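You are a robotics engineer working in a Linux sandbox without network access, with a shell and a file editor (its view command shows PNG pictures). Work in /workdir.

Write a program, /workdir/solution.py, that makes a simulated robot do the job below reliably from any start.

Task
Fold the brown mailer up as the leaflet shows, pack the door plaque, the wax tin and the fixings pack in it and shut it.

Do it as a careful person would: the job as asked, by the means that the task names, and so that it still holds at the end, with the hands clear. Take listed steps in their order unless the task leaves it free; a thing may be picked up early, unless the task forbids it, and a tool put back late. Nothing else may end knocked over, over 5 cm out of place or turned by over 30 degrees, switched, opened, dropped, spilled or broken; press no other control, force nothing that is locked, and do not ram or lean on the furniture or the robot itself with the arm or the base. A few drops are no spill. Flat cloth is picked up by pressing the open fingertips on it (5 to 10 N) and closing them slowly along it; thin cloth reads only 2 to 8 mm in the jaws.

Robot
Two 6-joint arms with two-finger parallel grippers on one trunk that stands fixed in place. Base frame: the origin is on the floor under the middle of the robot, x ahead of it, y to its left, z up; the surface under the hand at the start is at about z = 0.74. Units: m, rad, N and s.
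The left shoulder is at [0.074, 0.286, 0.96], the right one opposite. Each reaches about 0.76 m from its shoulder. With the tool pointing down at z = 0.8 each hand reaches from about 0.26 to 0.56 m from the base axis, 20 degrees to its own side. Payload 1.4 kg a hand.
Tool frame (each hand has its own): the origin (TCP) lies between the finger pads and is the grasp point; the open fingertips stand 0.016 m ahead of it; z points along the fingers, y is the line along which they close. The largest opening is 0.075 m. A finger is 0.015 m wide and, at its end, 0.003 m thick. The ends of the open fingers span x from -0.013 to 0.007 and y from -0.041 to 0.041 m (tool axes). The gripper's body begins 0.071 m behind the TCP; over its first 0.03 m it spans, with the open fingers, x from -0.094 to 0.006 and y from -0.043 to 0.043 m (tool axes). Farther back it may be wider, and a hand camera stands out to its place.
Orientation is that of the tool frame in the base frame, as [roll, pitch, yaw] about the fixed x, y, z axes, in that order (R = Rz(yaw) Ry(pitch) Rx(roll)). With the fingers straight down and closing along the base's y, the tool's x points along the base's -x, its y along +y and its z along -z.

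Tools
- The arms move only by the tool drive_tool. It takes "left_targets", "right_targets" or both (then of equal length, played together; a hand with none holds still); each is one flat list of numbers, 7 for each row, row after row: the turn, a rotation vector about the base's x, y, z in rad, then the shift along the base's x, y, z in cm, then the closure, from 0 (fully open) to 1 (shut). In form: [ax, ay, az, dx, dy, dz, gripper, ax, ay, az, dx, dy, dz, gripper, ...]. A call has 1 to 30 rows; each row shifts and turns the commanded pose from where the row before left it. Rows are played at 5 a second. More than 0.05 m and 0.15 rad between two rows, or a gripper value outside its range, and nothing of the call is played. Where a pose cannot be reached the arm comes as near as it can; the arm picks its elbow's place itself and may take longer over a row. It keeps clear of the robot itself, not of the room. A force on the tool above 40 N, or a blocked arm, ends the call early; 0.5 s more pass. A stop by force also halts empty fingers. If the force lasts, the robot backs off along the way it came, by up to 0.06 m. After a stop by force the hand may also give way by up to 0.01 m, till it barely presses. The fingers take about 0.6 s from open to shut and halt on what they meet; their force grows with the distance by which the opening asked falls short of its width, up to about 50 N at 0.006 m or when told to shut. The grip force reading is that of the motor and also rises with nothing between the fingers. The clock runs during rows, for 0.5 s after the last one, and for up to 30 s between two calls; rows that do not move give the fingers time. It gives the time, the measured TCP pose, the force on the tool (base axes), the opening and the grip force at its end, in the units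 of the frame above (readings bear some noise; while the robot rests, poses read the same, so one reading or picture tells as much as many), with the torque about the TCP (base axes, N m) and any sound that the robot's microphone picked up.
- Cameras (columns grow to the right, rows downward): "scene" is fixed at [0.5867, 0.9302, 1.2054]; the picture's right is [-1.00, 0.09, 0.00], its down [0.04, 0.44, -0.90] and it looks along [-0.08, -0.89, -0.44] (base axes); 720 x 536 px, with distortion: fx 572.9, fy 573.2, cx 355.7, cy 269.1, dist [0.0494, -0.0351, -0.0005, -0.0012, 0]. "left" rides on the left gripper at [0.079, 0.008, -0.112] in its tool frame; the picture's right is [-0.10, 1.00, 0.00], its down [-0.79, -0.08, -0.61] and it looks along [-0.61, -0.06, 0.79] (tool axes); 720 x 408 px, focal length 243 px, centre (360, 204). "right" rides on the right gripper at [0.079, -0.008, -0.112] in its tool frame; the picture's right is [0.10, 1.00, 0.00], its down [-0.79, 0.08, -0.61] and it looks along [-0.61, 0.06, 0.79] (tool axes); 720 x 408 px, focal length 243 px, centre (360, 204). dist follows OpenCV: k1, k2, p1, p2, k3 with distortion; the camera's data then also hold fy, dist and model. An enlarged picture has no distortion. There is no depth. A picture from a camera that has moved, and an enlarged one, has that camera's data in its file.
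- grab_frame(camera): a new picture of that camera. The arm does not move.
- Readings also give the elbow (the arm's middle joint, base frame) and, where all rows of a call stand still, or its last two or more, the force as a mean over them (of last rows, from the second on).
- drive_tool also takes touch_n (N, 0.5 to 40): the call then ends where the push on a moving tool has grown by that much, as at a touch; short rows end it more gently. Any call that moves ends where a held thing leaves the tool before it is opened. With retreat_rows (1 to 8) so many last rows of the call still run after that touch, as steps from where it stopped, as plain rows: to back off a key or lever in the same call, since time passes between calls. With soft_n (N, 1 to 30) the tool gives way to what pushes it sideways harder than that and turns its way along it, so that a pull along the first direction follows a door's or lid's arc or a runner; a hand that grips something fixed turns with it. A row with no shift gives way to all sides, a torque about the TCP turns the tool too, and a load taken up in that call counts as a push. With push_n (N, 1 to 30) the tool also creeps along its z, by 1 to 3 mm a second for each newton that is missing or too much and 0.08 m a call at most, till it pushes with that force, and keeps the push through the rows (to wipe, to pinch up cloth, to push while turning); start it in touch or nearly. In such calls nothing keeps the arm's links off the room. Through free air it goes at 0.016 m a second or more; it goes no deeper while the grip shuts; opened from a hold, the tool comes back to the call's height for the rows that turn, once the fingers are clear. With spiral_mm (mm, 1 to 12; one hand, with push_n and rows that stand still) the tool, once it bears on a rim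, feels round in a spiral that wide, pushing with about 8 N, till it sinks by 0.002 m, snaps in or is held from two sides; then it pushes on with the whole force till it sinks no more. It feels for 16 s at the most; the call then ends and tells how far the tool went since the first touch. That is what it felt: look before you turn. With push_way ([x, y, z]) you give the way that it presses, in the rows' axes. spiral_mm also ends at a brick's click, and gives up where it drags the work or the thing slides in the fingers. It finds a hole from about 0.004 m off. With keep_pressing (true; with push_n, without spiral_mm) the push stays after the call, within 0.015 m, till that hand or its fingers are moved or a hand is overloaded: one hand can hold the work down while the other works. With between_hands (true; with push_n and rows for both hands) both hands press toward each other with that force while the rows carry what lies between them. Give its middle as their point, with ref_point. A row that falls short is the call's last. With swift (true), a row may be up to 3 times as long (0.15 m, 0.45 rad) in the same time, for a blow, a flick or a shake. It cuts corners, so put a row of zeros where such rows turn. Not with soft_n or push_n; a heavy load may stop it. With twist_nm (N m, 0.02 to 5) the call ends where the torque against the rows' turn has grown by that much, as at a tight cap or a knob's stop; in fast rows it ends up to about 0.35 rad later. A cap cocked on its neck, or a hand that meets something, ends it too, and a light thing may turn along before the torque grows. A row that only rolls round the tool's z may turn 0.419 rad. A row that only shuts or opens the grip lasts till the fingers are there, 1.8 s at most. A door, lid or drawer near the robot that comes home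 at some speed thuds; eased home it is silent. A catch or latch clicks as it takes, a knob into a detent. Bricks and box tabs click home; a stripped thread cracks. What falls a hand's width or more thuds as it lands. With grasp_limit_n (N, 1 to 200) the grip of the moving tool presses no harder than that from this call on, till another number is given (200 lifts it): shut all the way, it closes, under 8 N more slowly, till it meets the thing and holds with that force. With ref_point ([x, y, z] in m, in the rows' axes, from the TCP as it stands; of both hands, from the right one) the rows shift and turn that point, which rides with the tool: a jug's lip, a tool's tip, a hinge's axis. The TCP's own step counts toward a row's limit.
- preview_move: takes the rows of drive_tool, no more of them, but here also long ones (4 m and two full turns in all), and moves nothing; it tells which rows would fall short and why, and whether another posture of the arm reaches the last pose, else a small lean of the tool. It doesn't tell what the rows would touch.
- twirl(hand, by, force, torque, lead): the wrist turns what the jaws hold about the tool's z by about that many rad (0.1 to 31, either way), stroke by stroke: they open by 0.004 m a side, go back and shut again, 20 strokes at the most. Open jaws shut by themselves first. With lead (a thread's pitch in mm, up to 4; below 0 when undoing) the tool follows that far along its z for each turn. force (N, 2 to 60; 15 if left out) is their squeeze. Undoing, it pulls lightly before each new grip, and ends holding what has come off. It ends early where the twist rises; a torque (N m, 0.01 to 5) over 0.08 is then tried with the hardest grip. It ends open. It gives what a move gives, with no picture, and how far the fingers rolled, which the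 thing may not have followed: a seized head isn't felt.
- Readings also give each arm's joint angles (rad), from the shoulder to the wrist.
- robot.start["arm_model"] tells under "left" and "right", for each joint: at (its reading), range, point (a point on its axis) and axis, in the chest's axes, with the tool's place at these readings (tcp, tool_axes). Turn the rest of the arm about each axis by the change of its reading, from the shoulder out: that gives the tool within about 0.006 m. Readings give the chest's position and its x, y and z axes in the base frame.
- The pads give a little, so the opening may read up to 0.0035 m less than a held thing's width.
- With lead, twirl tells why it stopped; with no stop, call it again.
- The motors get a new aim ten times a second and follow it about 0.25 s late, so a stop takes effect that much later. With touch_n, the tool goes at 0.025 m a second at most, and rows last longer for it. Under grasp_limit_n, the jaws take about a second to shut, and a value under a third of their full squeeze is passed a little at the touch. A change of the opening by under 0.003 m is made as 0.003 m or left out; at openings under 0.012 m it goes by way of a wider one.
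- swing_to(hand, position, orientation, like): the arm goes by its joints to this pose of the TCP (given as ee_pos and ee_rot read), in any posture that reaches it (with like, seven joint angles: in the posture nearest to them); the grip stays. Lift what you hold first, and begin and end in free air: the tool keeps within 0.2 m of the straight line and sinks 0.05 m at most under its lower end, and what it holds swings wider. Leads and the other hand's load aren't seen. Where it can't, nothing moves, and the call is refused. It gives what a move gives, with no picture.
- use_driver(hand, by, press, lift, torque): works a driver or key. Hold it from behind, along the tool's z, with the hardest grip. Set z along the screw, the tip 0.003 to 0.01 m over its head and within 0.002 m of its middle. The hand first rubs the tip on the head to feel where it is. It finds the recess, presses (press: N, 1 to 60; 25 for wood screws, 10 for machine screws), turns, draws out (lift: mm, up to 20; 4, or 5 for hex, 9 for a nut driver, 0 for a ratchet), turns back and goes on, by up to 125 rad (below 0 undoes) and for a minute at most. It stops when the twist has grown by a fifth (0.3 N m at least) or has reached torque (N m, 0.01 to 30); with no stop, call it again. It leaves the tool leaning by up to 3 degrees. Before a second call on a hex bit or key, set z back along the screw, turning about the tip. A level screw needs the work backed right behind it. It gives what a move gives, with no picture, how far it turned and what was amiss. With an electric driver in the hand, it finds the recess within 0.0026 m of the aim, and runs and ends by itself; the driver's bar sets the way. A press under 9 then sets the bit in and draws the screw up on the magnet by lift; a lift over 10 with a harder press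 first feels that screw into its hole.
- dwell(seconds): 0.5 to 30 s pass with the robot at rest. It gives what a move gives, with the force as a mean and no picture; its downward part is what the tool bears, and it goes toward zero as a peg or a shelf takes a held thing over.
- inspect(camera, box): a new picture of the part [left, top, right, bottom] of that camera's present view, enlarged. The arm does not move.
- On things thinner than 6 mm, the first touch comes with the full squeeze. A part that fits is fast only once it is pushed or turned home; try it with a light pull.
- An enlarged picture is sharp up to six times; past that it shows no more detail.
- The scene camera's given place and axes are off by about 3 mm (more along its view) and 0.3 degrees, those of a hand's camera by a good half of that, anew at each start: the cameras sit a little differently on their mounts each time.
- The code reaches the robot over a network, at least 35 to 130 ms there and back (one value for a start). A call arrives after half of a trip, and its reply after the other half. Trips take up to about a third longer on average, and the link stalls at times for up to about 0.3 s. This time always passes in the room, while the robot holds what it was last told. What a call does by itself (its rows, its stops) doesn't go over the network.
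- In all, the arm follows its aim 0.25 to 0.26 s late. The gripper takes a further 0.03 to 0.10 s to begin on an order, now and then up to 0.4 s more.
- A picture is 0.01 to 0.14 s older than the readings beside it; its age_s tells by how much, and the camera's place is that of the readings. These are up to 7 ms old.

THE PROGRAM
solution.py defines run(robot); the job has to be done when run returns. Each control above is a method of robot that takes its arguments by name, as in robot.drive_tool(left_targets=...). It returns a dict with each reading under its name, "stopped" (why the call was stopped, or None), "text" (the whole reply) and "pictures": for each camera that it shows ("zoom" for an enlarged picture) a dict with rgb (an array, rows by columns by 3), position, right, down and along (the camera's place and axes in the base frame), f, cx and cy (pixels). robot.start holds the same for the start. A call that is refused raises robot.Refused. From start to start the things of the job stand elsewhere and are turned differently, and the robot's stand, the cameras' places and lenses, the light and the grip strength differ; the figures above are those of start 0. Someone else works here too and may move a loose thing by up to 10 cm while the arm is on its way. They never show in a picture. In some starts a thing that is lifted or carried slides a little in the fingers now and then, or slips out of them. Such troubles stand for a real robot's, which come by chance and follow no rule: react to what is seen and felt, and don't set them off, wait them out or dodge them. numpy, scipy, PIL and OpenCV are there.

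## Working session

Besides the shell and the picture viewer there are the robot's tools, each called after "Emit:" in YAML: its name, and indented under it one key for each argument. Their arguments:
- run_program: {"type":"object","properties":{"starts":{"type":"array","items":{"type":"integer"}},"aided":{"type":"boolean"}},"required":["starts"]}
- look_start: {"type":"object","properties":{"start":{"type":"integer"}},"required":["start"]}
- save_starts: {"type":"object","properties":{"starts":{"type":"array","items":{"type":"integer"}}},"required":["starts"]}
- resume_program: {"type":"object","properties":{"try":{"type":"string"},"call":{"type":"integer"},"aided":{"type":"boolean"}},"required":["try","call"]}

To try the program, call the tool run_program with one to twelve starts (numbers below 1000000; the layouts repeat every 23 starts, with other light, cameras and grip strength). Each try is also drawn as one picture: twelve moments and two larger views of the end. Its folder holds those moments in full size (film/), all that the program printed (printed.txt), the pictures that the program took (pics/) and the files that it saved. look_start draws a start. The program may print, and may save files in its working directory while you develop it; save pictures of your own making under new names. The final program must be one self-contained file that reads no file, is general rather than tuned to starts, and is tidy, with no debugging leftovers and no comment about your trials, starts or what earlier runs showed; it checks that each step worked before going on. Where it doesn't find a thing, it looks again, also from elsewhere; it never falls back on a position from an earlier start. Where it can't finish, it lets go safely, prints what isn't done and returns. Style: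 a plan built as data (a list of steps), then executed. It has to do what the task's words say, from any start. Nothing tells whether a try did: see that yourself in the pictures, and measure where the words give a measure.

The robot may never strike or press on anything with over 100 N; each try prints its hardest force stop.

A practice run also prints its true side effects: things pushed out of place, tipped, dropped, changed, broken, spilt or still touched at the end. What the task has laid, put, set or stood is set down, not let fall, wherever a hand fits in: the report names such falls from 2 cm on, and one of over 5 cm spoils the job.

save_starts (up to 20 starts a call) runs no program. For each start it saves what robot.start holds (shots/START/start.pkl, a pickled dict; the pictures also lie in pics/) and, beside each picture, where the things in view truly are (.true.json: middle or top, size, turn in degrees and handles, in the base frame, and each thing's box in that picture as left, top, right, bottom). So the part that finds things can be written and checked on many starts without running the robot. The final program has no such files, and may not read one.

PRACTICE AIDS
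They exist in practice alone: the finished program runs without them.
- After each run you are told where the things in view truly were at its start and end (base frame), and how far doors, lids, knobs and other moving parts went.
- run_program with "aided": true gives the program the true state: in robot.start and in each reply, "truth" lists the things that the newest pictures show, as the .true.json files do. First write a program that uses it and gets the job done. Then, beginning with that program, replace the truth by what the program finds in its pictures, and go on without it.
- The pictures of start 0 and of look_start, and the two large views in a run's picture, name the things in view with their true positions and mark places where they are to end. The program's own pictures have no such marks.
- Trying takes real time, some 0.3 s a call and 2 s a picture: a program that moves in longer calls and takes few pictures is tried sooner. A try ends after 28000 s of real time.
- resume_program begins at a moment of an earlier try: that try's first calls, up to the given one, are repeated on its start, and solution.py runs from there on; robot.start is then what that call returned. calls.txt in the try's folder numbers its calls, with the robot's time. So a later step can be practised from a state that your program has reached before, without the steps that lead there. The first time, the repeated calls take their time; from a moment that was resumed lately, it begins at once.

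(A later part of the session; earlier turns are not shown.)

```bash
cd /workdir && cat dev/job.py dev/plan.py dev/lib.py dev/t6.py; ls runs/092_start116 | head -50; ls shots | head -80
```

```text
HOME = {"left": np.array([0.30, 0.50, 0.97]), "right": np.array([0.32, -0.24, 0.97])}
ASIDE = {"left": HOME["left"], "right": np.array([0.2, -0.6, 0.97])}
WORLD = Mailer((0, 0), 0)
# Poses from which a hand looks at the blank: offset from its middle (m), then heading, dip and roll.
SURVEY = {"left": [(-0.15, 0.17, 0.21, -15, 60, 0), (0.12, 0.14, 0.11, -55, 40, -50), (0.0, 0.02, 0.11, 55, 45, 175),
                   (-0.17, 0.09, 0.14, -110, 60, 165), (-0.13, -0.16, 0.10, -160, 60, 165), (0.03, -0.05, 0.12, 55, 35, -10),
                   (-0.04, -0.04, 0.14, -20, 65, 80), (-0.04, 0.04, 0.14, -20, 65, -80)],
          "right": [(-0.03, -0.26, 0.12, 90, 30, 0), (0.07, -0.12, 0.24, 50, 50, -95), (0.11, -0.20, 0.10, 65, 30, -65),
                    (-0.01, -0.28, 0.13, -40, 30, -55), (-0.10, -0.17, 0.10, 130, 50, 155), (-0.17, -0.04, 0.16, 75, 30, 85)]}
# Fingertip places and attitudes from which a hand looks over the mailer, and over the things.
OVER_MAILER = {"left": [(0.27, 0.40, 0.98, -30, 65, 0), (0.27, 0.27, 1.0, -20, 75, 0)],
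               "right": [(0.28, 0.0, 0.98, 60, 65, 0), (0.28, 0.1, 1.0, 50, 65, 0)]}
OVER_THINGS = [(0.5, -0.17, 1.02, 80, 50, 160), (0.38, -0.22, 1.02, -40, 70, -160), (0.35, -0.02, 0.97, -30, 65, 180), (0.24, 0.0, 1.02, 90, 65, 125)]


class Hands:
    """What the steps share: the mailer as last seen, looking, and the ways of holding it."""

    def __init__(self, robot):
        self.body = Body(robot)
        self.eyes = Eyes(self.body)
        self.mailer, self.attempt, self.front_hold = None, 0, {}
        self.known = dict.fromkeys(NAMES, 0.0)
        self.places, self.packed = {}, set()

    def fly(self, hand, tip, axes, grip=1):
        body, arm, other = self.body, self.body.arms[hand], HANDS[hand == "left"]
        if not arm.load:
            self.release(hand)
        body.obstacles = self.mailer.slabs() if self.mailer else []
        body.obstacles += [(centre, np.eye(3), np.array([0.05, 0.05, THICK / 2])) for centre, _ in self.places.values()]
        goal, miss = arm.reach(tip, axes)
        body.worst = max(getattr(body, "worst", 0), miss)
        if body.clearance(hand, goal[None], OPEN * (1 - grip))[0, 0] < 0.02 and not body.arms[other].busy and tip is not HOME[hand]:
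            self.home(other)
        body.fly(hand, goal, grip)

    def home(self, *hands, places=HOME):
        for hand in hands:
            arm = self.body.arms[hand]
            out = unit((places[hand] - arm.points[0]) * [1, 1, 0])
            if np.linalg.norm(arm.pose()[0] - places[hand]) > 0.02:
                self.fly(hand, places[hand], frame(0.2 * out - UP, -out))

    def look(self, changes=None, mishaps=(), through=()):
        """Fit the mailer to new pictures, and to more from elsewhere while the fit is not clear.

        changes are the angles that the last move should have left, mishaps others that it may have left;
        through names hands whose cameras count although their arms are not measured yet."""
        changes, before = changes or {}, self.mailer.bent(self.known)
        for name in changes:
            self.known.pop(name, None)
        guess, worked = before.bent(changes), [name for name in changes if abs(changes[name] - before.angles[name]) > 6]
        mishaps = mishaps or [{name: before.angles[name] * (1 - part) + changes[name] * part for name in changes} for part in (0, 0.5) if worked]
        doubts = {name: 0.7 if name in self.known else 8 if name in changes else 2.5 if name in ("lid", "tuck") else 5 for name in NAMES}
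        doubts.update(place=0.008, yaw=2.5)
        for attempt in range(3):
            views = [self.eyes.view("scene", np.vstack([guess.corners(), before.corners()]), 25 + 40 * attempt)]
            for hand, arm in self.body.arms.items():
                place, axes = arm.camera()
                if (hand in through or self.eyes.count(hand) >= 4) and unit(guess.at([0, 30, 40]) - place) @ axes[:, 2] > 0.45:
                    views.append(self.eyes.view(hand))
            guesses = [guess] + [guess.bent(mishap) for mishap in mishaps]
            if len(self.known) == len(NAMES):
                guesses.append(find_blank(views[:1] if through and not attempt else views))
            fit = best_fit(guesses, views, doubts, worked, self.body.random)
            if not fit.clear([]):
                guesses = search(views, guess) + fit.refoldings(name for name in NAMES[1:] if name not in self.known)
                fit = best_of(fit, best_fit(guesses, views, doubts, worked, self.body.random))
            if np.linalg.norm(fit.m.centre - guess.centre) > 0.012 or abs(fit.m.yaw - guess.yaw) > 4:
                fit = best_of(fit, *(Fit(Mailer(fit.m.centre, fit.m.yaw, guess.bent(angles).angles), views, doubts) for angles in [changes, *mishaps]))
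            self.saw(fit, guess, views, worked)
            free = [hand for hand, arm in self.body.arms.items() if not arm.busy]
            if fit.clear(worked) or attempt == 2 or (fit.clear([]) and not free):
                break
            if free:
                through = (*through, free[attempt % len(free)])
                self.look_from(through[-1], OVER_MAILER[through[-1]][attempt])
        if fit.overall < 0.4:
            raise Trouble("the mailer is not as expected")
        self.mailer = fit.m
        if fit.clear([]):
            self.eyes.learn(fit)

    def look_from(self, hand, pose):
        self.fly(hand, np.array(pose[:3]), WORLD.tool(*pose[3:]))

    def easy(self, hand, tip, roll=0.0):
        """Tool axes that the arm takes at this place without strain: upright near by, leaning farther out."""
        out = (tip - self.body.arms[hand].points[0]) * [1, 1, 0]
        slant = np.interp(np.linalg.norm(out), [0.17, 0.27, 0.40, 0.48, 0.58, 0.66], [-0.25, 0, 0, 0.25, 0.6, 0.95])
        return frame(unit(out) * np.sin(slant) - UP * np.cos(slant), -out - UP * 0.1) @ turn(UP * roll)

    def pin(self, hand, point, axes, force, away, above=0.02):
        """Pin the card to the table; away is how the hand is to leave it (m, in the mailer's axes)."""
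        body, arm, tip = self.body, self.body.arms[hand], self.mailer.at([*point, HALF_CARD])
        if arm.busy != ("pin", point, away):
            self.fly(hand, tip + UP * above, axes)
            body.settle(hand, within=0.002)
            arm.busy = ("pin", point, away)
            body.move(**{hand: [Way(tip + UP * 0.001, step=0.007), Way(force=-UP * force / 3), Way(force=-UP * force)]})
            self.note("hold", hand)

    def back_off(self, hand, away):
        arm = self.body.arms[hand]
        self.body.move(**{hand: [Way(force=np.zeros(3)), Way(arm.pose(arm.aim)[0] + self.mailer.along(away))]})

    def on_front(self, hand, m, height=121, lift=0.0, press=0.0):
        """The holding hand's waypoint on the front wall."""
        u, slant = self.front_hold[hand]
        upright = turn(m.along([np.radians(90 - m.angles["front"]), 0, 0]))
        tip = m.at([u, -height, 0], "front") + UP * lift + m.along([0, 0.133 - np.sqrt(0.133 ** 2 - lift ** 2), 0])
        return Way(tip, upright @ m.tool(90 - 90 * np.sign(slant), abs(slant), 0), force=-UP * press, step=0.014)

    def hold_front(self, hand, u, slant):
        """Take the front wall by its top and stand it upright."""
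        body, arm = self.body, self.body.arms[hand]
        if arm.busy == ("front", u, slant) and arm.gap > 0.0012:
            return
        self.release(hand)
        self.home(HANDS[hand == "left"])
        self.look()
        m, self.front_hold = self.mailer, {hand: (u, slant)}
        first = self.on_front(hand, m, 165)
        self.fly(hand, first.tip, first.axes, 0.5)
        body.move(**{hand: [self.on_front(hand, m)]})
        body.settle(hand, within=0.003)
        arm.busy = ("front", u, slant)
        body.move(**{hand: [Way(grip=1)]}, squeeze=40)
        self.mailer = m.bent({"front": max(87, m.angles["front"])})
        body.move(**{hand: [self.on_front(hand, self.mailer)]})
        self.note("grasp", hand)
        if not 0.0012 < arm.gap < 0.006:
            raise Trouble("the front wall is not in the hand")

    def astride(self, side, u, w, grip=None, force=0, dip=90, v=10, lean=35):
        m, sign = self.mailer, SIDES[side]
        axes = turn(m.along([np.radians(lean), 0, 0])) @ m.tool(90 + 90 * sign, dip, sign * 90)
        return Way(m.at([sign * u, v, w]), axes, grip, -UP * force, step=0.009)

    def hold_side(self, side):
        """Pinch a finished side wall."""
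        if self.body.arms[side].busy != ("side",):
            first = self.astride(side, 105, 100, v=-40)
            self.fly(side, first.tip, first.axes, grip_for(0.04))
            self.body.arms[side].busy = ("side",)
            self.body.move(**{side: [self.astride(side, 105, 25), Way(grip=1), Way()]}, squeeze=40)

    def release(self, *hands):
        for hand in hands:
            arm = self.body.arms[hand]
            busy, arm.busy = arm.busy or (None,), None
            if busy[0] == "pin":
                self.back_off(hand, busy[2])
            elif busy[0] == "front":
                self.body.move(**{hand: [self.on_front(hand, self.mailer), Way(grip=0.5), Way(), self.on_front(hand, self.mailer, 170)]})
                if self.known.get("left inner") == 0:
                    self.mailer = self.mailer.bent({"front": 78})
            elif busy[0] == "side":
                self.body.move(**{hand: [Way(grip=grip_for(0.04)), Way(), self.astride(hand, 105, 100, v=-40)]})

    def withdraw(self):
        """After trouble: stop pushing, let go of the card, and take both hands clear."""
        body = self.body
        for hand, arm in body.arms.items():
            arm.rest()
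            if arm.load and arm.gap < 0.03:
                arm.load, arm.busy = [], None
            with suppress(Trouble):
                body.sync(hand)
        for hand, arm in body.arms.items():
            tip, axes = arm.pose()[:2]
            body.obstacles = self.mailer.slabs() if self.mailer else []
            if not arm.load and (arm.busy or body.clearance(hand, arm.q[None], arm.gap)[0, 1:-4].min() < 0.03):
                grip, arm.busy = grip_for(arm.gap + 0.025) if 0.0012 < arm.gap < 0.02 else arm.grip, None
                with suppress(Trouble):
                    body.move(**{hand: [Way(grip=grip), Way(), Way(tip - axes[:, 2] * 0.07 + UP * 0.015)]})
                    body.sync(hand)
        for hand in HANDS + HANDS:
            with suppress(Trouble):
                self.home(hand)


def folded(panel, low, high=180):
    return lambda job: low <= job.mailer.angles[panel] <= high


def lies_at(x, y, yaw, within=0.013):
    return lambda job: np.linalg.norm(job.mailer.centre[:2] - (x, y)) < within and abs(job.mailer.yaw - yaw) < 4


def packed(name):
    return lambda job: name in job.packed


def lid_off_table(job):
    return job.mailer.at([0, 305, 0], "tuck")[2] > TABLE + 0.017


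# A step is repeated till its test passes; without a test, till it meets no trouble.
Step = namedtuple("Step", "name action arguments test tries", defaults=((), None, 3))
FLAT_PLACE, EAR_PLACE, FAR_PLACE = (0.415, 0.195, -23), (0.39, 0.315, -88), (0.39, 0.35, -87)
BOX_PLACE, SHUT_PLACE = (0.392, 0.175, -90), (0.378, 0.14, -97)
BY_LEFT, BY_RIGHT, BY_LEFT_LOW = ("left", -45, 77), ("right", 45, -68), ("left", -55, 48)
PLAN = [
    Step("find the blank", Job.find_mailer),
    Step("measure the left arm", Job.survey, ("left",)),
    Step("lay the blank out", Job.lay_out, FLAT_PLACE, lies_at(*FLAT_PLACE)),
    Step("measure the right arm", Job.survey, ("right",)),
    Step("bend the lid off the table", Job.raise_lid, (), lid_off_table, 6),
    Step("raise the back wall", Job.stand_back, (), folded("back", 32)),
    Step("fold the back wall up", Job.fold_back, (), folded("back", 80)),
    Step("crease the front wall", Job.crease_front, ((0.425, 0.23),), folded("front", 12)),
    Step("fold the front wall up", Job.fold_front, (), folded("front", 66)),
    Step("turn the mailer", Job.slide, (("left", -70, 77), [(0.39, 0.31, -40), EAR_PLACE], (0, 0.05, 0.03)), lies_at(*EAR_PLACE)),
    Step("fold the left back ear in", Job.fold_ear, ("left", "back", (20, 45, 230), (22, 50, 215), 138), folded("left back ear", 76)),
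    Step("fold the left front ear in", Job.fold_ear, ("left", "front", (28, 25, -65), (14, 35, -85), 127), folded("left front ear", 76)),
    Step("fold the right back ear in", Job.fold_ear, ("right", "back", (181, 30, -66), (166, 37, -52), 143), folded("right back ear", 76)),
    Step("fold the right front ear in", Job.fold_ear, ("right", "front", (180, 29, -50), (195, 28, -58), 142), folded("right front ear", 76)),
    Step("make room on the right", Job.slide, (BY_LEFT, [FAR_PLACE]), lies_at(*FAR_PLACE)),
    Step("raise the right side wall", Job.raise_side, ("right", BY_LEFT), folded("right outer", 28)),
    Step("bring the mailer to the middle", Job.slide, (BY_LEFT, [BOX_PLACE], (0, 0.15, 0.04)), lies_at(*BOX_PLACE)),
    Step("raise the left side wall", Job.raise_side, ("left", BY_RIGHT), folded("left outer", 28)),
    Step("draw the back wall upright", Job.right_back, (BY_RIGHT,), folded("back", 83)),
    Step("roll the left inner wall down", Job.roll_side, ("left", BY_RIGHT), None, 2),
    Step("roll the right inner wall down", Job.roll_side, ("right",), None, 2),
    *[Step(f"pack the {name}", Job.pack, (name,), packed(name), 5) for name in THINGS],
    Step("set the box straight", Job.slide, (BY_RIGHT, [(0.39, 0.145, -88)]), lies_at(0.39, 0.145, -88)),
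    Step("fold the left wing", Job.fold_wing, ("left", BY_RIGHT), folded("left wing", 78), 4),
    Step("fold the right wing", Job.fold_wing, ("right", BY_LEFT_LOW), folded("right wing", 78), 4),
    Step("fold the tuck", Job.crease_tuck, (BY_LEFT_LOW,), folded("tuck", 45)),
    Step("turn the box", Job.slide, (BY_LEFT_LOW, [SHUT_PLACE], (0, 0, 0.005)), lies_at(*SHUT_PLACE)),
    Step("shut the lid", Job.shut_lid, (), folded("lid", 86), 4),
    Step("take the hands clear", Job.home, HANDS),
]


def carry_out(job, step):
    """Try a step till it is done. After trouble the hands go clear, and the mailer is looked at before they go on."""
    shaken = False
    for job.attempt in range(step.tries):
        log("==", step.name, job.attempt or "")
        try:
            if shaken and job.mailer:
                job.look()
                if step.test and step.test(job):
                    return True
            shaken = False
            step.action(job, *step.arguments)
            if not step.test or step.test(job):
                return True
        except (Trouble, np.linalg.LinAlgError, cv2.error) as trouble:
            print(f"Trouble while trying to {step.name}: {trouble}")
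            log("TROUBLE", trouble)
            job.withdraw()
            shaken = True
    return False


def execute(job, steps):
    for k, step in enumerate(steps):
        if not carry_out(job, step):
            with suppress(Trouble):
                job.put_back()
            job.withdraw()
            print("Not done: " + "; ".join(later.name for later in steps[k:]))
            log("GAVE UP", step.name)
            return
        job.passed(step)
    print("The mailer is folded, packed and shut.")
import pickle,glob,sys,re
src=''.join(open(f'/workdir/dev/{n}.py').read() for n in('core','model','vision','job','steps','plan'))
def log(*a): pass
def record(*a): pass
exec(src)
np.set_printoptions(suppress=True,linewidth=200,precision=2)
def mkview(raw,**k):
    p=dict(raw[0]); p['rgb']=cv2.imdecode(p['jpg'],1); v=View(p,*raw[1:]); v.rgb=p['rgb']; v.__dict__.update(k); return v
def outline(v,im,name,c,h,col):
    L,W=THINGS[name][:2]
    P=np.array([[1,1],[1,-1],[-1,-1],[-1,1]])*[L/2,W/2] if L>W else np.c_[np.cos(np.arange(0,6.28,.3)),np.sin(np.arange(0,6.28,.3))]*W/2
    P=np.c_[P,np.zeros(len(P))]@turn(UP*h).T+c+UP*THICK/2
    cv2.polylines(im,[np.round(v.project(P)*16).astype(np.int32)],True,col,1,cv2.LINE_AA,4)
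def grid(I,n,path='/workdir/v/a.jpg'):
    I=list(I)+[I[0]*0]*(-len(I)%n);cv2.imwrite(path,np.vstack([np.hstack(I[i:i+n]) for i in range(0,len(I),n)]))
exec(open('/workdir/dev/lib.py').read())
def loadlook(f):
    d=pickle.load(open(f,'rb')); V=[mkview(raw,name=n,doubt=db,loaded=l,q=q) for n,raw,db,l,q in d['views']]
    return d,V,*[Mailer(*d[k]) for k in('m','fit','guess')]
def draw(m,v,w=480):
    im=np.ascontiguousarray(v.rgb[:,:,::-1].astype('u1')); P=v.edges(m)[0]
    for x in v.project(P): cv2.circle(im,tuple(int(t) for t in np.round(x*16)),18,(0,255,0),-1,cv2.LINE_AA,4)
    s=min(w/im.shape[1],w*.75/im.shape[0]); im=cv2.resize(im,None,fx=s,fy=s,interpolation=cv2.INTER_AREA)
    o=np.zeros((w*3//4,w,3),'u1'); o[:im.shape[0],:im.shape[1]]=im[:w*3//4,:w]; return o
if __name__=='__main__':
    I=[]
    for f in sys.argv[1:]:
        d,V,m,fit,g=loadlook(f); I+=[draw(fit,v) for v in V]+[draw(fit,V[0])*0]*(3-len(V))
    grid(I,3)
calls.txt
film
film.png
log.txt
look0006.pkl
look0010.pkl
look0014.pkl
look0018.pkl
look0023.pkl
look0027.pkl
look0031.pkl
look0035.pkl
look0039.pkl
look0044.pkl
look0048.pkl
look0052.pkl
look0056.pkl
look0061.pkl
look0065.pkl
look0069.pkl
look0073.pkl
look0077.pkl
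look0082.pkl
look0086.pkl
look0090.pkl
look0094.pkl
look0099.pkl
look0103.pkl
look0107.pkl
look0111.pkl
look0115.pkl
pics
printed.txt
solution.py
state6.pkl
0
1
10
11
12
13
14
15
16
17
18
19
2
20
21
22
3
4
5
6
7
8
9
```

```bash
cd /workdir && sed -n 1,330p dev/steps.py
```

```text
def leaning(heading, lean, side):
    """Fingers that point down, lean toward a heading (rad) and sideways (degrees), and close across that heading."""
    ahead = turn(UP * heading)[:, 0]
    return turn(ahead * np.radians(side)) @ turn(cross(ahead, UP) * np.radians(lean)) @ frame(-UP, -ahead)


def arc(m, hinge, panel, point, angles, axes, moment=0.0, step=0.012):
    """Waypoints that keep the fingertips on a point of a panel while a crease folds through these angles."""
    parent, way, crease, _ = PANELS[hinge]
    ways = []
    for angle, twist in zip(angles, np.broadcast_to(moment, len(angles))):
        tip = m.bent({hinge: angle}).at(point(angle) if callable(point) else point, panel)
        swing = cross(m.along([way[1], -way[0], 0], parent), tip - m.at([way[0] * crease, way[1] * crease, 0], parent))
        ways.append(Way(tip, axes(angle), force=swing * twist / (swing @ swing), step=step))
    return ways


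def sweep(start, end, pitch):
    """Angles from just past start to end, at most pitch apart."""
    return np.linspace(start, end, max(2, int(np.ceil(abs(end - start) / pitch)) + 1))[1:]


class Job(Hands):
    """The steps of the plan."""

    def find_mailer(self):
        self.home("left", "right")
        self.mailer = find_blank([self.eyes.view("scene")])
        self.look()

    def survey(self, hand):
        """Look at the blank from many sides, to learn how far the hand is from where it reads."""
        body, arm = self.body, self.body.arms[hand]
        self.home(HANDS[hand == "left"])
        for pose in SURVEY[hand]:
            tip, axes = self.mailer.at([0, 55, 0]) + pose[:3] + UP * 0.02 * self.attempt, WORLD.tool(*pose[3:])
            for shift in (0, 0.05, -0.05, 0.1):
                place = tip + unit((tip - arm.points[0]) * [1, 1, 0]) * shift
                q = arm.at_ease(place, axes)
                if q is not None and 0.8 < q[2] < 2.35 and body.clearance(hand, q[None], 0).min() > 0.035:
                    self.fly(hand, place, axes)
                    self.look(through=(hand,))
                    break
            if self.eyes.count(hand) >= 7:
                break
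        self.home(hand)
        self.note("free", hand)
        if self.eyes.count(hand) < 5:
            raise Trouble(f"the {hand} camera does not see the blank well")

    def drag(self, point, places, force):
        """Press a fingertip on the card and draw it through these places."""
        body, tip = self.body, self.mailer.at([*point, HALF_CARD])
        places, body.obstacles = [np.r_[place[:2], tip[2]] for place in places], []

        def room(roll):
            joints = [body.arms["left"].reach(place + UP * 0.015, self.easy("left", place, roll))[0] for place in [tip] + places]
            return min(body.clearance("left", np.array(joints), 0)[:, 3:].min(), 0.025)

        roll, ways = max((0, 0.8, -0.8, 1.5, -1.5), key=room), []
        self.pin("left", tuple(point), self.easy("left", tip, roll), force, (0, 0, 0.03))
        for place in places:
            pull = (unit(place - tip) * 0.45 - UP) * force
            ways += [Way(force=pull)] * (not ways) + [Way(place, self.easy("left", place, roll), force=pull, step=0.016)]
            tip = place
        body.move(left=ways + [Way(force=-UP * force)])
        self.note("dragged", "left")
        self.release("left")

    def shift(self, goal):
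        """Slide the flat blank without turning it; the card follows the finger only in part."""
        m = self.mailer
        way = np.r_[goal - m.centre[:2], 0]
        way *= min(1.35, 0.17 / np.linalg.norm(way))
        point = np.array([-20, 30]) - (m.axes.T @ way)[:2] * 150
        self.drag(point, [m.at([*point, 0]) + way], 12)
        self.mailer = Mailer(m.centre + way / 1.35, m.yaw)

    def swivel(self, by):
        """Turn the flat blank by drawing its left wing round the point on which its weight lets it pivot."""
        m = self.mailer
        point, pivot = ((-108, 243) if by > 0 else (-145, 205)), m.at([90, -40, 0])
        lever, by = m.at([*point, 0]) - pivot, np.clip(by * 1.35, -12, 22)
        self.drag(point, [pivot + turn(UP * np.radians(a)) @ lever for a in np.linspace(0, by, 4)[1:]], 8)
        self.mailer = Mailer(pivot + turn(UP * np.radians(by / 1.35)) @ (m.centre - pivot), m.yaw + by / 1.35)

    def lay_out(self, x, y, yaw):
        """Bring the flat blank to where both hands can work on it."""
        self.home("right")
        for _ in range(22):
            m = self.mailer
            turning = abs(yaw - m.yaw) > 3
            goal = np.array([np.interp(m.yaw, [-60, -35], ends) for ends in ((0.35, x + 0.01), (0.29, y))] if turning else [x, y])
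            if np.linalg.norm(goal - m.centre[:2]) > (0.045 if turning else 0.008):
                self.shift(goal)
            elif turning:
                self.swivel(yaw - m.yaw)
            else:
                return
            self.look()

    def pin_base(self):
        self.pin("right", (-30, -25), self.mailer.tool(94, 44, -90), 18, (0, 0, 0.04))

    def raise_lid(self):
        """Bend the flat lid up by the tuck's edge with the tip of an open finger, till its crease takes a set."""
        self.pin_base()
        self.look()
        body, m = self.body, self.mailer
        out = m.along([0, 1, 0])
        axes = frame(-UP - 0.1 * out, m.along([-1, 0, 0]))
        across = axes[:, 1] * np.sign(axes[:, 1] @ out) * OPEN / 2

        def stance(part, effort=1.0, down=0.0):
            back, lid, tuck, slant = [np.interp(part, [0, 1, 2], [0, *values]) for values in ((6, 1), (14, 32), (8, 8.5), (0.23, 0.26))]
            bent = m.bent({"back": back, "lid": lid, "tuck": tuck})
            force = bent.along([0, -1, slant], "tuck") * np.interp(part, [0.2, 1], [7, 10.5]) * effort - UP * down
            return Way(bent.at([-55, 336, -1.2], "tuck") - across, axes, force=np.r_[force, cross(across, force)],
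                       step=np.interp(part, [0.04, 0.2, 0.6], [0.001, 0.003, 0.006]))

        first = stance(0)
        self.fly("left", first.tip + out * 0.011 + UP * 0.016, axes, 0)
        body.settle("left")
        body.move(left=[Way(first.tip + out * 0.011, step=0.003), Way(force=-UP * 2), Way()])
        self.note("down", "left")
        body.move(left=[Way(first.tip, step=0.003)] + [stance(0, effort, 2.5) for effort in np.linspace(0, 1, 5)] + [Way()])
        self.note("in", "left")
        body.move(left=[stance(0, down=1.2), stance(0)] + [stance(part) for part in (0.04, 0.2, 0.6, 1)])
        self.note("yield", "left")
        body.move(left=[stance(part) for part in (1.5, 2)])
        body.wait(4)
        self.note("held", "left", "right")
        rest = stance(0.6, 0)
        body.move(left=[stance(1, 0.6), rest, Way(rest.tip + out * 0.02, frame(-UP + 0.1 * out, axes[:, 0])), Way(rest.tip + out * 0.02 + UP * 0.03)])
        body.sync("left")
        self.look({"back": 0, "lid": 9, "tuck": 1})
        self.note("free", "left")

    def stand_back(self):
        """Slip a finger under the tuck and swing lid and back wall up."""
        self.pin_base()
        body, m, point = self.body, self.mailer, (-72, 305, -5)

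        def axes(angle):
            return m.tool(np.interp(angle, [10, 85], [-10, -35]), 26, -90)

        start, under = m.angles["back"], min(12, (m.at([0, 305, 0], "tuck")[2] - TABLE) * 1000 - 6)
        self.fly("left", m.at([-107, 305, -under], "tuck"), axes(start))
        body.move(left=[Way(m.at([-72, 305, -under], "tuck"))])
        body.move(left=[Way(m.bent({"lid": 22}).at(point, "tuck"), force=UP)] +
                  arc(m.bent({"lid": 30, "tuck": 2}), "back", "tuck", point, sweep(start, 90, 15), axes, 0.3, 0.016))
        self.note("up", "left")
        body.wait(3)
        ways = arc(m.bent({"lid": 14}), "back", "tuck", point, (85, 65, 42), axes, 0, 0.02)
        body.move(left=ways + [Way(ways[-1].tip + m.along([-0.03, 0.02, 0]))])
        self.release("right")
        self.look({"back": 45, "lid": 12, "tuck": 1})
        self.note("free", "left")

    def overfold(self, hand, wall, point, axes, top):
        """Push a standing wall well past upright and hold it there, so that it springs back to nearly upright."""
        body, m = self.body, self.mailer
        angles = sweep(m.angles[wall], top, 10)
        body.move(**{hand: arc(m, wall, wall, point, [m.angles[wall] + 2], axes) +
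                     arc(m, wall, wall, point, angles, axes, np.interp(angles, [135, 148], [0.3, 0.6]), 0.008)})
        body.settle(hand, within=0.002)
        body.wait(8)
        self.note("held", "left", "right")
        body.move(**{hand: arc(m, wall, wall, point, np.linspace(top - 10, 0.6 * top - 8, 4), axes)})

    def fold_back(self):
        body, m, point = self.body, self.mailer, (0, 130, -4)

        def axes(angle):
            return m.tool(-64, np.interp(angle, [60, 150], [32, 70]), -80)

        self.pin("right", (25, -53), m.tool(92, 42, -90), 18, (0, -0.03, 0.04))
        first = m.bent({"back": m.angles["back"] - 8}).at(point, "back")
        self.fly("left", first + m.along([-0.02, 0.075, 0.025]), axes(m.angles["back"]))
        body.move(left=[Way(first + m.along([-0.01, 0.04, 0.01]), step=0.02), Way(first)])
        self.note("behind", "left")
        self.overfold("left", "back", point, axes, 151)
        self.back_off("left", (-0.01, 0.05, 0.04))
        self.release("right")
        self.look({"back": 88, "lid": 0, "tuck": 0, "left back ear": -20, "right back ear": -20})
        self.note("free", "left")

    def crease_front(self, place, top=38):
        """Pin the front wall and swing the box up by its tuck, so that the front crease takes a set; set it down at place."""
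        body, m = self.body, self.mailer

        def stance(angle, height=314, pull=1.0):
            reared = m.tipped((0, -66.4, 0), m.along([np.radians(angle), 0, 0]))
            axes = turn(m.along([np.radians(angle + m.angles["back"] + m.angles["lid"] - 90), 0, 0])) @ m.tool(0, 48, 0)
            return Way(reared.at([-5, height, 0], "tuck"), axes, force=reared.along(UP) * pull * np.interp(angle, [0, 14], [0, 2.8]))

        self.pin("right", (40, -85), m.tool(92, 46, -90), 14, (0, -0.05, 0.04))
        first = stance(0, 360)
        self.fly("left", first.tip, first.axes, 0.2)
        body.move(left=[stance(0), Way(grip=1)], squeeze=20)
        self.note("grasp", "left", "right")
        body.move(left=[stance(angle) for angle in np.linspace(0, top, 5)[1:]])
        body.wait(4)
        self.note("reared", "left", "right")
        body.move(left=[stance(angle, pull=0.3) for angle in (top * 0.8, top * 0.6)])
        self.release("right")
        body.move(left=[stance(angle, pull=0.2) for angle in (top * 0.3, 0)])
        m = self.mailer = Mailer(place, m.yaw, m.angles)
        body.move(left=[stance(0), Way(), Way(grip=0.4), stance(0, 365)])
        self.look({"front": 19})
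        self.note("free", "left", "right")

    def fold_front(self):
        body, m, arm = self.body, self.mailer, self.body.arms["right"]

        def axes(angle):
            return m.tool(95, 46, 90)

        def point(angle):
            """Till the wall is as steep as the finger's back, its edge rides on one spot of that."""
            return np.array([27, -139.5, -1.5]) + turn([np.radians(min(angle - 56, 0)), 0, 0]) @ [0, 17.5, -2.5]

        self.pin("left", (-65, 8), m.tool(15, 82, 15), 22, (-0.02, -0.01, 0.1), above=0.03)
        start = m.at([27, -150, 16])
        self.fly("right", start, axes(0))
        if m.angles["front"] < 30:
            body.move(right=[Way(np.r_[start[:2], TABLE], step=0.004), Way(force=-UP * 2.5), Way()])
            self.note("table", "right")
            low, under = arm.pose()[0][2] + 0.006, m.at(point(m.angles["front"]), "front")
            body.move(right=[Way(np.r_[start[:2], low], force=np.zeros(3)), Way(np.r_[under[:2], low], step=0.008)])
        self.overfold("right", "front", point, axes, 136)
        self.back_off("right", (0, -0.05, 0.03))
        self.release("left")
        self.look({"front": 76})
        self.note("free", "right")

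    def slide(self, hold, places, leave=None):
        """Slide the box by its front wall through these places; leave is the way to go from it then."""
        hand = hold[0]
        self.hold_front(*hold)
        if not self.body.arms[HANDS[hand == "left"]].busy:
            self.home(HANDS[hand == "left"])
        m, ways = self.mailer, []
        for place in places[-1:] if self.attempt and abs(m.yaw - places[-1][2]) < 30 else places:
            for x, y, yaw in np.linspace(np.r_[m.centre[:2], m.yaw], place, 5)[1:]:
                m = Mailer((x, y), yaw, m.angles)
                ways.append(self.on_front(hand, m))
        self.body.move(**{hand: ways})
        self.mailer = m
        self.note("there", hand)
        if leave:
            self.release(hand)
        self.look()
        if leave:
            self.back_off(hand, leave)
        self.note("free", hand)

    def fold_ear(self, side, wall, early, late, top):
        """Sweep an ear round with one finger; early and late are the hand's attitudes at the start and the end."""
        body, m, sign, ear = self.body, self.mailer, SIDES[side], f"{side} {wall} ear"
        if side == "left":
            self.pin("right", (70, -5), m.tool(160, 42, 90), 18, (0.1, 0, 0.08))
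        else:
            self.release("right")
            self.pin("left", (-40, -10), m.tool(20, 65, 0), 16, (0, 0.03, 0.12))

        def stance(angle, moment=0.1):
            upright = m.bent({wall: np.interp(angle, [30, 100], [m.angles[wall], 84])})
            point = (sign * 151, (1 if wall == "back" else -1) * np.interp(angle, [30, 120], [92, 82]), -4)
            axes = m.tool(*np.add(early, np.subtract(late, early) * np.clip(angle / 128, 0, 1)))
            return arc(upright, ear, ear, point, [angle], lambda _: axes, moment, 0.009)[0]

        start, top = m.angles[ear], top + 6 * self.attempt
        first, behind = stance(start, 0), -unit(m.along(UP, ear) * [1, 1, 0])
        self.fly(side, first.tip + behind * 0.036 + UP * 0.008, first.axes)
        body.move(**{side: [Way(first.tip + behind * 0.015)]})
        body.settle(side, within=0.002)
        body.move(**{side: [first] + [stance(angle) for angle in sweep(start, top, 14)]})
        body.wait(6)
        self.note("top", side)
        ways = [stance(angle, 0) for angle in np.linspace(top - 15, 70, 4)]
        body.move(**{side: ways + [Way(ways[-1].tip - ways[-1].axes[:, 2] * 0.03)]})
        self.look({ear: 84})
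        self.note("free", side)

    def raise_side(self, side, hold):
        """Tip the box up by its front wall, slip a finger under the side and push that up."""
        self.hold_front(*hold)
        body, m, sign, holder = self.body, self.mailer, SIDES[side], hold[0]
        wall, panel, point = side + " outer", side + " inner", (sign * 238, -30, -4)

        def axes(angle):
            return m.tool(90 + sign * np.interp(angle, [0, 90], [76, 83]), 42, sign * 90)

        start = m.angles[wall]
        under = m.at([sign * 238, -30, 9]) if start < 12 else m.at([sign * 238, -30, -14], panel)
        self.fly(side, under + m.along([sign * 0.05, -0.005, 0.015 * (start < 12)]), axes(start))
        if start < 12:
            body.move(**{holder: [self.on_front(holder, m, lift=0.025), self.on_front(holder, m, lift=0.05)]})
            body.move(**{side: [Way(under + m.along([sign * 0.03, 0, 0.002])), Way(under)]})
            self.note("under", side, holder)
            body.move(**{holder: [self.on_front(holder, m, lift=0.025), self.on_front(holder, m), self.on_front(holder, m, press=5)],
                         side: arc(m, wall, panel, point, (5, 8, 10), axes, 0.1)})
        else:
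            body.move(**{side: [Way(under)], holder: [self.on_front(holder, m, press=5)]})
        body.move(**{side: arc(m, wall, panel, point, sweep(max(start, 10), 90, 14), axes, 0.2, 0.014)})
        body.wait(6)
        self.note("up", side, holder)
        ways = arc(m, wall, panel, point, (75, 60, 42), axes, 0, 0.016)
        body.move(**{side: ways + [Way(ways[-1].tip + m.along([sign * 0.04, 0, 0]))]})
        self.look({wall: 42})
        self.note("free", side)

    def right_back(self, hold):
        """Hook a finger over the tuck and draw the back wall upright."""
        self.hold_front(*hold)
        body, m = self.body, self.mailer

        def stance(angle, height=312):
            return Way(m.bent({"back": angle}).at([-50, height, -14], "tuck"), m.tool(78, np.interp(angle, [55, 95], [56, 68]), 0), step=0.02)

        start = m.angles["back"] - 3
        first = stance(start, 355)
        self.fly("left", first.tip, first.axes)
        body.move(left=[stance(angle) for angle in np.linspace(start, 94 + 3 * self.attempt, 4)])
        self.note("drawn", "left")
        body.move(left=[stance(82), stance(74), stance(74, 360)])
        self.look({"back": 87, "lid": 2})
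```

```bash
cd /workdir && sed -n 330,650p dev/steps.py
```

```text
        self.look({"back": 87, "lid": 2})
        self.note("free", "left")

    def roll_side(self, side, hold=None):
        """Push the inner wall over the top with one finger, straddle the side, and seat its tabs."""
        if hold:
            self.hold_front(*hold)
        else:
            self.hold_side(HANDS[side == "left"])
            self.release(side)
            self.look()
        body, m, sign = self.body, self.mailer, SIDES[side]
        wall, panel, out = side + " outer", side + " inner", m.along([sign, 0, 0])

        def stance(fold, moment=0.2):
            gap = np.interp(fold, [-45, -10], [0.025, 0.056])
            bent = m.bent({wall: min(90 + fold, 90), side + " top": max(fold, 0), panel: 0})
            axes = self.astride(side, 0, 0, dip=np.interp(fold, [-45, 0, 80], [42, 62, 90]), lean=np.interp(fold, [0, 80], [28, 35])).axes
            across = axes[:, 1] * np.sign(axes[:, 1] @ out) * gap / 2
            force = bent.along(UP, panel) * moment / np.interp(fold, [0, 10], [0.124, 0.051])
            return Way(bent.at([sign * 232, 5, -4], panel) + across, axes, grip_for(gap), np.r_[force, cross(-across, force)], 0.01)

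        start = m.angles[wall] - 90
        first = stance(start - 8, 0)
        self.fly(side, first.tip + out * 0.045, first.axes, first.grip)
        body.move(**{side: [first] + [stance(fold) for fold in np.linspace(start + 5, 0, 4)]})
        self.note("upright", side)
        body.move(**{side: [stance(fold) for fold in (10, 25, 40, 55, 70, 82)]})
        self.note("82", side)
        body.move(**{side: [self.astride(side, *way) for way in ((87, 70, None, 3), (86, 50, None, 3), (86, 30, None, 1), (95, 29, grip_for(0.032)))]}, squeeze=200)
        self.note("32", side)
        self.seat_tabs(side)
        body.move(**{side: [Way(), Way()]}, squeeze=40)
        body.arms[side].busy = ("side",)
        self.known.update({wall: 89, side + " top": 81, panel: 99, side + " front ear": 90, side + " back ear": 90})
        self.mailer = m.bent(self.known)
        self.note("free", side)

    def seat_tabs(self, side):
        """Pinch the doubled wall so that its tabs stand over their slots, ease the pinch, and press them in with the palm."""
        body = self.body
        body.heard = ""
        for attempt in range(6):
            body.move(**{side: [self.astride(side, 105, 28, 1), Way(), Way()]}, squeeze=200)
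            body.wait(1)
            self.note("shut", side)
            if body.arms[side].gap < 0.005:
                break
            if body.heard.count("click") >= 2:
                return body.move(**{side: [self.astride(side, 105, 22)]})
            if body.arms[side].gap > 0.0105:
                body.move(**{side: [self.astride(side, 102, 24, grip_for(0.02))]})
                continue
            body.move(**{side: [Way()] * 3}, squeeze=3)
            body.move(**{side: [self.astride(side, 105, w, force=force) for w, force in ((19, 0), (14, 3), (13, 8), (13, 12 + attempt))]})
            for _ in range(3):
                body.wait(2)
                self.note("palm", side)
                if "click" in body.heard:
                    return body.move(**{side: [self.astride(side, 105, 22)]})
            body.move(**{side: [self.astride(side, 105, 28, grip_for(0.014))]})
        raise Trouble(f"the {side} tabs do not click")

    def spot(self, view, name, near, within, allowance=0.0):
        """Where a view shows a thing, on the board or on the table, or None."""
        score, centre, heading = find_thing(view, name, near, within, BOARD + THICK)
        if score > 0.2 and (self.in_box(centre) or not on_board(view, name, centre, heading)):
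            score, centre, heading = find_thing(view, name, centre, 0.03, TABLE + THICK + 0.003 * self.in_box(centre))
        self.found(name, score, centre, heading)
        return (centre, heading) if score > THINGS[name].plain - allowance else None

    def in_box(self, point):
        return bool((np.abs((point - self.mailer.centre) @ self.mailer.axes)[:2] < [0.095, 0.06]).all())

    def locate(self, name):
        for pose in np.roll(OVER_THINGS, -self.attempt, 0):
            self.look_from("right", pose)
            view = self.eyes.view("right")
            for other in THINGS:
                if other not in self.packed and other not in self.places:
                    place = self.spot(view, other, np.array([0.4, -0.1, 0]), 0.36)
                    if place:
                        self.places[other] = place
            if name in self.places:
                return
        raise Trouble(f"the {name} is not to be seen")

    def grasp_of(self, name, centre, heading):
        """A hand and its attitude on a thing: as nearly as one reaches the attitude that it needs in the box."""
        length, width, _, side, _ = THINGS[name]
        choices = [(abs(lean - 28) + 2 * abs(tilt - side / 2) + 14 * (hand == "left"), hand, way, lean, tilt) for hand in HANDS
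                   for way in heading + np.arange(0, 6.2, np.pi if length > width else np.pi / 4)
                   for lean in range(-12, 45, 8) for tilt in (side / 2, -5, 5, -10, 10, -14, 14)]
        self.body.obstacles = self.mailer.slabs()
        for _, hand, way, lean, tilt in sorted(choices):
            axes, arm = leaning(way, lean, tilt), self.body.arms[hand]
            joints = arm.at_ease(centre, axes)
            if joints is not None and self.body.clearance(hand, joints[None], width + 0.022)[0, 3:].min() > 0.008 and arm.at_ease(centre + UP * 0.045, axes) is not None:
                log("grasp", name, hand, round(np.degrees(way)), lean, tilt, np.round(joints, 2))
                return hand, axes
        raise Trouble(f"the {name} is out of reach")

    def pick(self, name):
        """Look at the thing again from just above it, since it may have been moved, then take it."""
        body, (length, width) = self.body, THINGS[name][:2]
        for _ in range(6):
            if name not in self.places:
                self.locate(name)
            expected, heading = self.places.pop(name)
            if self.in_box(expected):
                return self.packed.add(name)
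            hand, axes = self.grasp_of(name, expected, heading)
            over, arm = np.r_[expected[:2], BOARD + 0.032], body.arms[hand]
            self.home(HANDS[hand == "left"], places=ASIDE)
            self.fly(hand, over + UP * 0.022, axes, grip_for(width + 0.022))
            body.move(**{hand: [Way(over, step=0.008)]})
            body.settle(hand)
            place = self.spot(self.eyes.view(hand), name, expected, 0.11)
            if place:
                askew = (place[1] - heading + np.pi / 2) % np.pi - np.pi / 2 if length > width else 0
                if np.linalg.norm(place[0] - expected) < 0.015 and abs(askew) < 0.15:
                    break
                self.places[name] = place
            body.move(**{hand: [Way(over + UP * 0.025)]})
        else:
            raise Trouble(f"the {name} does not stay put")
        centre, axes = place[0], turn(UP * askew) @ axes
        low = centre + UP * (abs(axes[2, 1]) * (width / 2 + 0.011) - 0.006)
        body.move(**{hand: [Way(np.r_[centre[:2], centre[2] + 0.022], axes, step=0.006), Way(low + UP * 0.006, step=0.007), Way(low, step=0.003), Way(force=-UP * 2), Way()]})
        self.note("board", hand)
        floor = arm.pose()[0][2] - low[2] + centre[2] - 0.006 - 0.002
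        body.move(**{hand: [Way(np.r_[centre[:2], arm.pose()[0][2] + 0.001], force=np.zeros(3)), Way(grip=1)]}, squeeze=14)
        body.wait(0.5)
        self.note("grasp", hand)
        if abs(arm.gap - width) > 0.007:
            raise Trouble(f"the {name} is not in the hand")
        along = axes.T @ unit(cross(axes[:, 1], UP))
        arm.load = [(*along * k, width * 400) for k in np.linspace(-1, 1, 4) * (length - width * 0.7) * 500]
        arm.busy = ("thing", name, *arm.pose()[:2], floor)
        body.move(**{hand: [Way(centre + UP * 0.05)]})

    def put(self, hand, name):
        body, m, arm, (_, width, u, side, _) = self.body, self.mailer, self.body.arms[hand], THINGS[name]

        def above(w, ahead=0.0, **more):
            tilt = side + (hand == "right") * np.interp(w, [75, 112], [0, 10])
            return Way(m.at([u, 4 - ahead * 1000, w]), leaning(np.radians(m.yaw + 90), 28, tilt), **more)

        first = above(112)
        self.fly(hand, first.tip, first.axes)
        self.note("over", hand)
        if abs(arm.gap - width) > 0.007:
            raise Trouble(f"the {name} has slipped out of the hand")
        ahead = self.overhang(hand, name)
        body.move(**{hand: [above(88, ahead)]})
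        body.settle(hand, within=0.002)
        body.move(**{hand: [above(16, ahead), above(5, ahead, step=0.004), Way(force=-UP * 3), Way()]})
        self.note("down", hand)
        if abs(arm.gap - width) > 0.007:
            raise Trouble(f"the {name} has slipped out of the hand")
        arm.load, arm.busy = [], None
        body.move(**{hand: [Way(grip=grip_for(width + 0.008), force=np.zeros(3)), Way(), above(30, ahead), above(100, step=0.016)]})
        if self.spot(self.eyes.view(hand), name, m.at([u, 0, 10]), 0.05, 0.25):
            self.packed.add(name)
        self.note("free", hand)

    def put_back(self):
        """Set a held thing down where it was taken."""
        for hand, arm in self.body.arms.items():
            if arm.load:
                _, _, tip, axes, _ = arm.busy
                self.fly(hand, tip + UP * 0.05, axes)
                self.body.move(**{hand: [Way(tip, step=0.006)]})
                arm.load, arm.busy = [], None
                self.body.move(**{hand: [Way(grip=grip_for(arm.gap + 0.015)), Way(), Way(tip + UP * 0.05)]})

    def overhang(self, hand, name):
        """How far the middle of the held thing lies ahead of the fingertips, seen as if it still lay where it was taken."""
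        arm, view = self.body.arms[hand], self.eyes.view(hand)
        _, _, tip, axes, floor = arm.busy
        back = axes @ arm.pose()[1].T
        view.place, view.axes, view.balls = tip + back @ (view.place - arm.pose()[0]), back @ view.axes, (np.zeros((0, 3)), np.zeros(0))
        score, centre, _ = find_thing(view, name, tip, 0.03, floor + THICK)
        pickle.dump(dict(raw=view.raw, place=view.place, axes=view.axes, tip=tip, floor=floor, name=name), open(f"held{self.body.robot.n:04d}.pkl", "wb"))
        ahead = unit(cross(axes[:, 1], UP))
        ahead = (centre - tip) @ ahead * np.sign(ahead @ -axes[:, 0])
        log("overhang", round(score, 2), round(ahead * 1000, 1))
        return float(np.clip(ahead, -0.02, 0.02)) if score > 0.35 else 0.0

    def pack(self, name):
        if not any(arm.load for arm in self.body.arms.values()):
            for hand in HANDS:
                self.home(hand)
            self.look()
            self.pick(name)
        for hand, arm in self.body.arms.items():
            if arm.load:
                self.put(hand, name)

    def fold_wing(self, side, hold, gap=0.062):
        """Sweep a wing round with one finger while the other comes behind the lid, then squeeze it well over."""
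        self.hold_front(*hold)
        self.look()
        body, m, sign, wing = self.body, self.mailer, SIDES[side], side + " wing"
        axes = m.tool(180, 12, 0) if side == "right" else m.tool(0, 40, 180)

        def stance(out, ahead, height, push=(0, 0), gap=gap):
            across = m.along([0, 0, gap / 2], "lid")
            force = m.along([sign * push[0], 0, push[1]], "lid")
            return Way(m.at([sign * (97 + out), 139.5 + height, ahead], "lid") - across, axes, grip_for(gap), np.r_[force, cross(across, force)], 0.009)

        first = stance(50, -20, 58)
        body.move(**{hold[0]: [self.on_front(hold[0], m, press=7)]})
        self.fly(side, first.tip, axes, first.grip)
        body.settle(side, within=0.002)
        self.note("behind", side)
        ways = []
        for angle, radius, height, give in ((0, 50, 58, 0), (20, 50, 58, 8), (45, 50, 58, 11), (70, 50, 58, 11), (90, 47, 62, 6), (115, 48, 66, 0), (135, 55, 70, 0)):
            c, s = np.cos(np.radians(angle)), np.sin(np.radians(angle))
            ways += [stance(radius * c + 3 * s, radius * s - 3 * c + give, height, np.array([-s, c]) * 160 / radius * min(1, angle / 20)), Way()]
        body.move(**{side: ways})
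        self.note("135", side)
        body.move(**{side: [stance(-48, 34, 70, gap=0.046), stance(-52, 26, 70, gap=0.029), Way()]})
        body.wait(6)
        self.note("held", side)
        body.move(**{side: [stance(-36, 27, 68, gap=0.034), stance(-15, 32, 66, gap=0.044), stance(25, 34, 64, gap=0.048)]})
        self.look({wing: 89})
        self.note("free", side)

    def crease_tuck(self, hold, top=104):
        """Take the tuck by its end and roll it over."""
        self.hold_front(*hold)
        body, m = self.body, self.mailer

        def stance(angle, u=74, moment=0.0):
            axes = turn(m.along([np.radians(m.angles["back"] + m.angles["lid"] + angle - 90), 0, 0])) @ m.tool(180, 10, 0)
            return Way(m.bent({"tuck": angle}).at([u, 300, 0], "tuck"), axes, force=np.r_[0, 0, 0, m.along([moment, 0, 0])])

        start = m.angles["tuck"]
        first = stance(start, 120)
        self.fly("right", first.tip, first.axes, 0.45)
        body.move(right=[stance(start)])
        body.settle("right", within=0.002)
        body.move(right=[Way(grip=1)], squeeze=40)
        self.note("grasp", "right")
        body.move(right=[stance(angle, moment=0.26) for angle in sweep(start, top, 21)])
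        body.wait(6)
        self.note("held", "right")
        body.move(right=[stance(80), stance(58), Way(grip=0.65), Way(), stance(58, 125)])
        self.look({"tuck": 57})
        self.note("free", "right")

    def back_stop(self, gap=0.06):
        """Stand one finger on the table behind the back wall and the other against that wall's top."""
        body, m = self.body, self.mailer
        axes = m.tool(191, 32, 90)
        foot = -axes[:, 1] * np.sign(axes[2, 1]) * (gap / 2 + 0.002)
        self.fly("right", m.at([40, 95, 20]) - foot, axes, grip_for(gap))
        body.move(right=[Way(m.at([18, 90, 7]) - foot)])
        body.settle("right", within=0.002)
        body.arms["right"].busy = ("pin", None, (0.02, 0.02, 0.02))
        body.move(right=[Way(m.at([18, 81, 6]) - foot, step=0.004), Way(m.at([18, 81, -1.5]) - foot, step=0.004)] +
                  [Way(force=np.r_[-UP * force, cross(foot, -UP * force)]) for force in (3, 10)])
        self.look()
        self.note("free", "right")

    def shut_lid(self):
        """Fold the tuck between the fingertips, one on it and one on the lid, lead it in behind the front wall and press the lid down."""
        self.back_stop()
        body, arm, m = self.body, self.body.arms["left"], self.mailer

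        def attitude(dip):
            axes = m.tool(90, dip, 90)
            return axes, axes[:, 1] * np.sign(axes[:, 1] @ m.along([0, 1, 0]))

        def pinching(lid, tuck, dip, push=0.0):
            bent, (axes, across) = m.bent({"lid": lid, "tuck": tuck}), attitude(dip)
            near, normal = bent.at([0, 309, -2], "tuck"), bent.along(UP, "lid")
            gap = min((bent.at([0, 269, -2], "lid") - near) @ normal / (across @ normal) + np.interp(tuck, [60, 115], [0.025, 0.002]), 0.07)
            return Way(near + across * gap / 2 + m.along([0, 0.002, 0]), axes, grip_for(gap), bent.along([0, -push, push / 4], "lid"), 0.008)

        def stroking(lid, tuck, reach, push=0.0, gap=0.07):
            near, (axes, across) = m.bent({"lid": lid, "tuck": tuck}).at([0, 269 + reach, -2], "tuck"), attitude(62)
            force = unit(m.at([0, 66, 73]) - near) * push
            return Way(near + across * gap / 2, axes, grip_for(gap), np.r_[force, cross(-across * gap / 2, force)], 0.006)

        def pressing(lid, dip, gap, along, down):
            bent, (axes, across) = m.bent({"lid": lid}), attitude(dip)
            force = bent.along([0, -along, down], "lid")
            return Way(bent.at([0, 226, -2], "lid") - across * gap / 2, axes, grip_for(gap), np.r_[force, cross(across * gap / 2, force) * (along < 4)], 0.008)

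        lid, tuck = m.angles["lid"], m.angles["tuck"]
        folding = [pinching(*way) for way in ((lid, tuck, 80), (18, 78, 83, 3), (28, 96, 84, 5), (37, 110, 80, 7), (45, 120, 73, 8), (54, 120, 66, 8))]
        closing = [(62, 61, 0.045, 7, 2), (70, 59, 0.045, 7, 3), (76, 64, 0.046, 5, 3), (80, 76, 0.05, 3, 4),
                   (84, 86, 0.058, 1, 5), (90, 86, 0.062, 0, 6), (90, 86, 0.062, 0, 11)]
        if lid > 66 and tuck > 80:
            folding, closing = [], [way for way in closing if way[0] > min(lid, 82)]
        elif lid > 25:
            # A lid that has been down before gives no support, so one finger alone strokes the tuck toward the hinge.
            folding = [stroking(*way) for way in ((lid, tuck, 58), (lid, 72, 54, 2), (52, 90, 49, 3), (50, 105, 45, 4), (50, 118, 42, 4), (56, 118, 42, 5, 0.055))]
        ways = folding + [pressing(*way) for way in closing]
        self.fly("left", ways[0].tip + UP * 0.03, ways[0].axes, ways[0].grip)
        body.settle("left", within=0.002)
        for k, way in enumerate(ways):
            body.move(left=[way])
            self.note(str(k), "left")
            self.mailer = m.bent({"lid": max(lid, 60 * k / len(ways))})
            if arm.pose()[0][2] > way.tip[2] + 0.02:
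                raise Trouble("the lid does not come down")
        body.wait(8)
        self.back_off("left", (0, 0, 0.08))
        self.release("right")
        for hand in HANDS:
            self.look_from(hand, OVER_MAILER[hand][0])
        self.look({"lid": 91, "tuck": 89}, [{"lid": lid, "tuck": tuck} for lid, tuck in ((75, 80), (56, 52), (28, 65), (3, 65))])
        self.note("free", "left")
```

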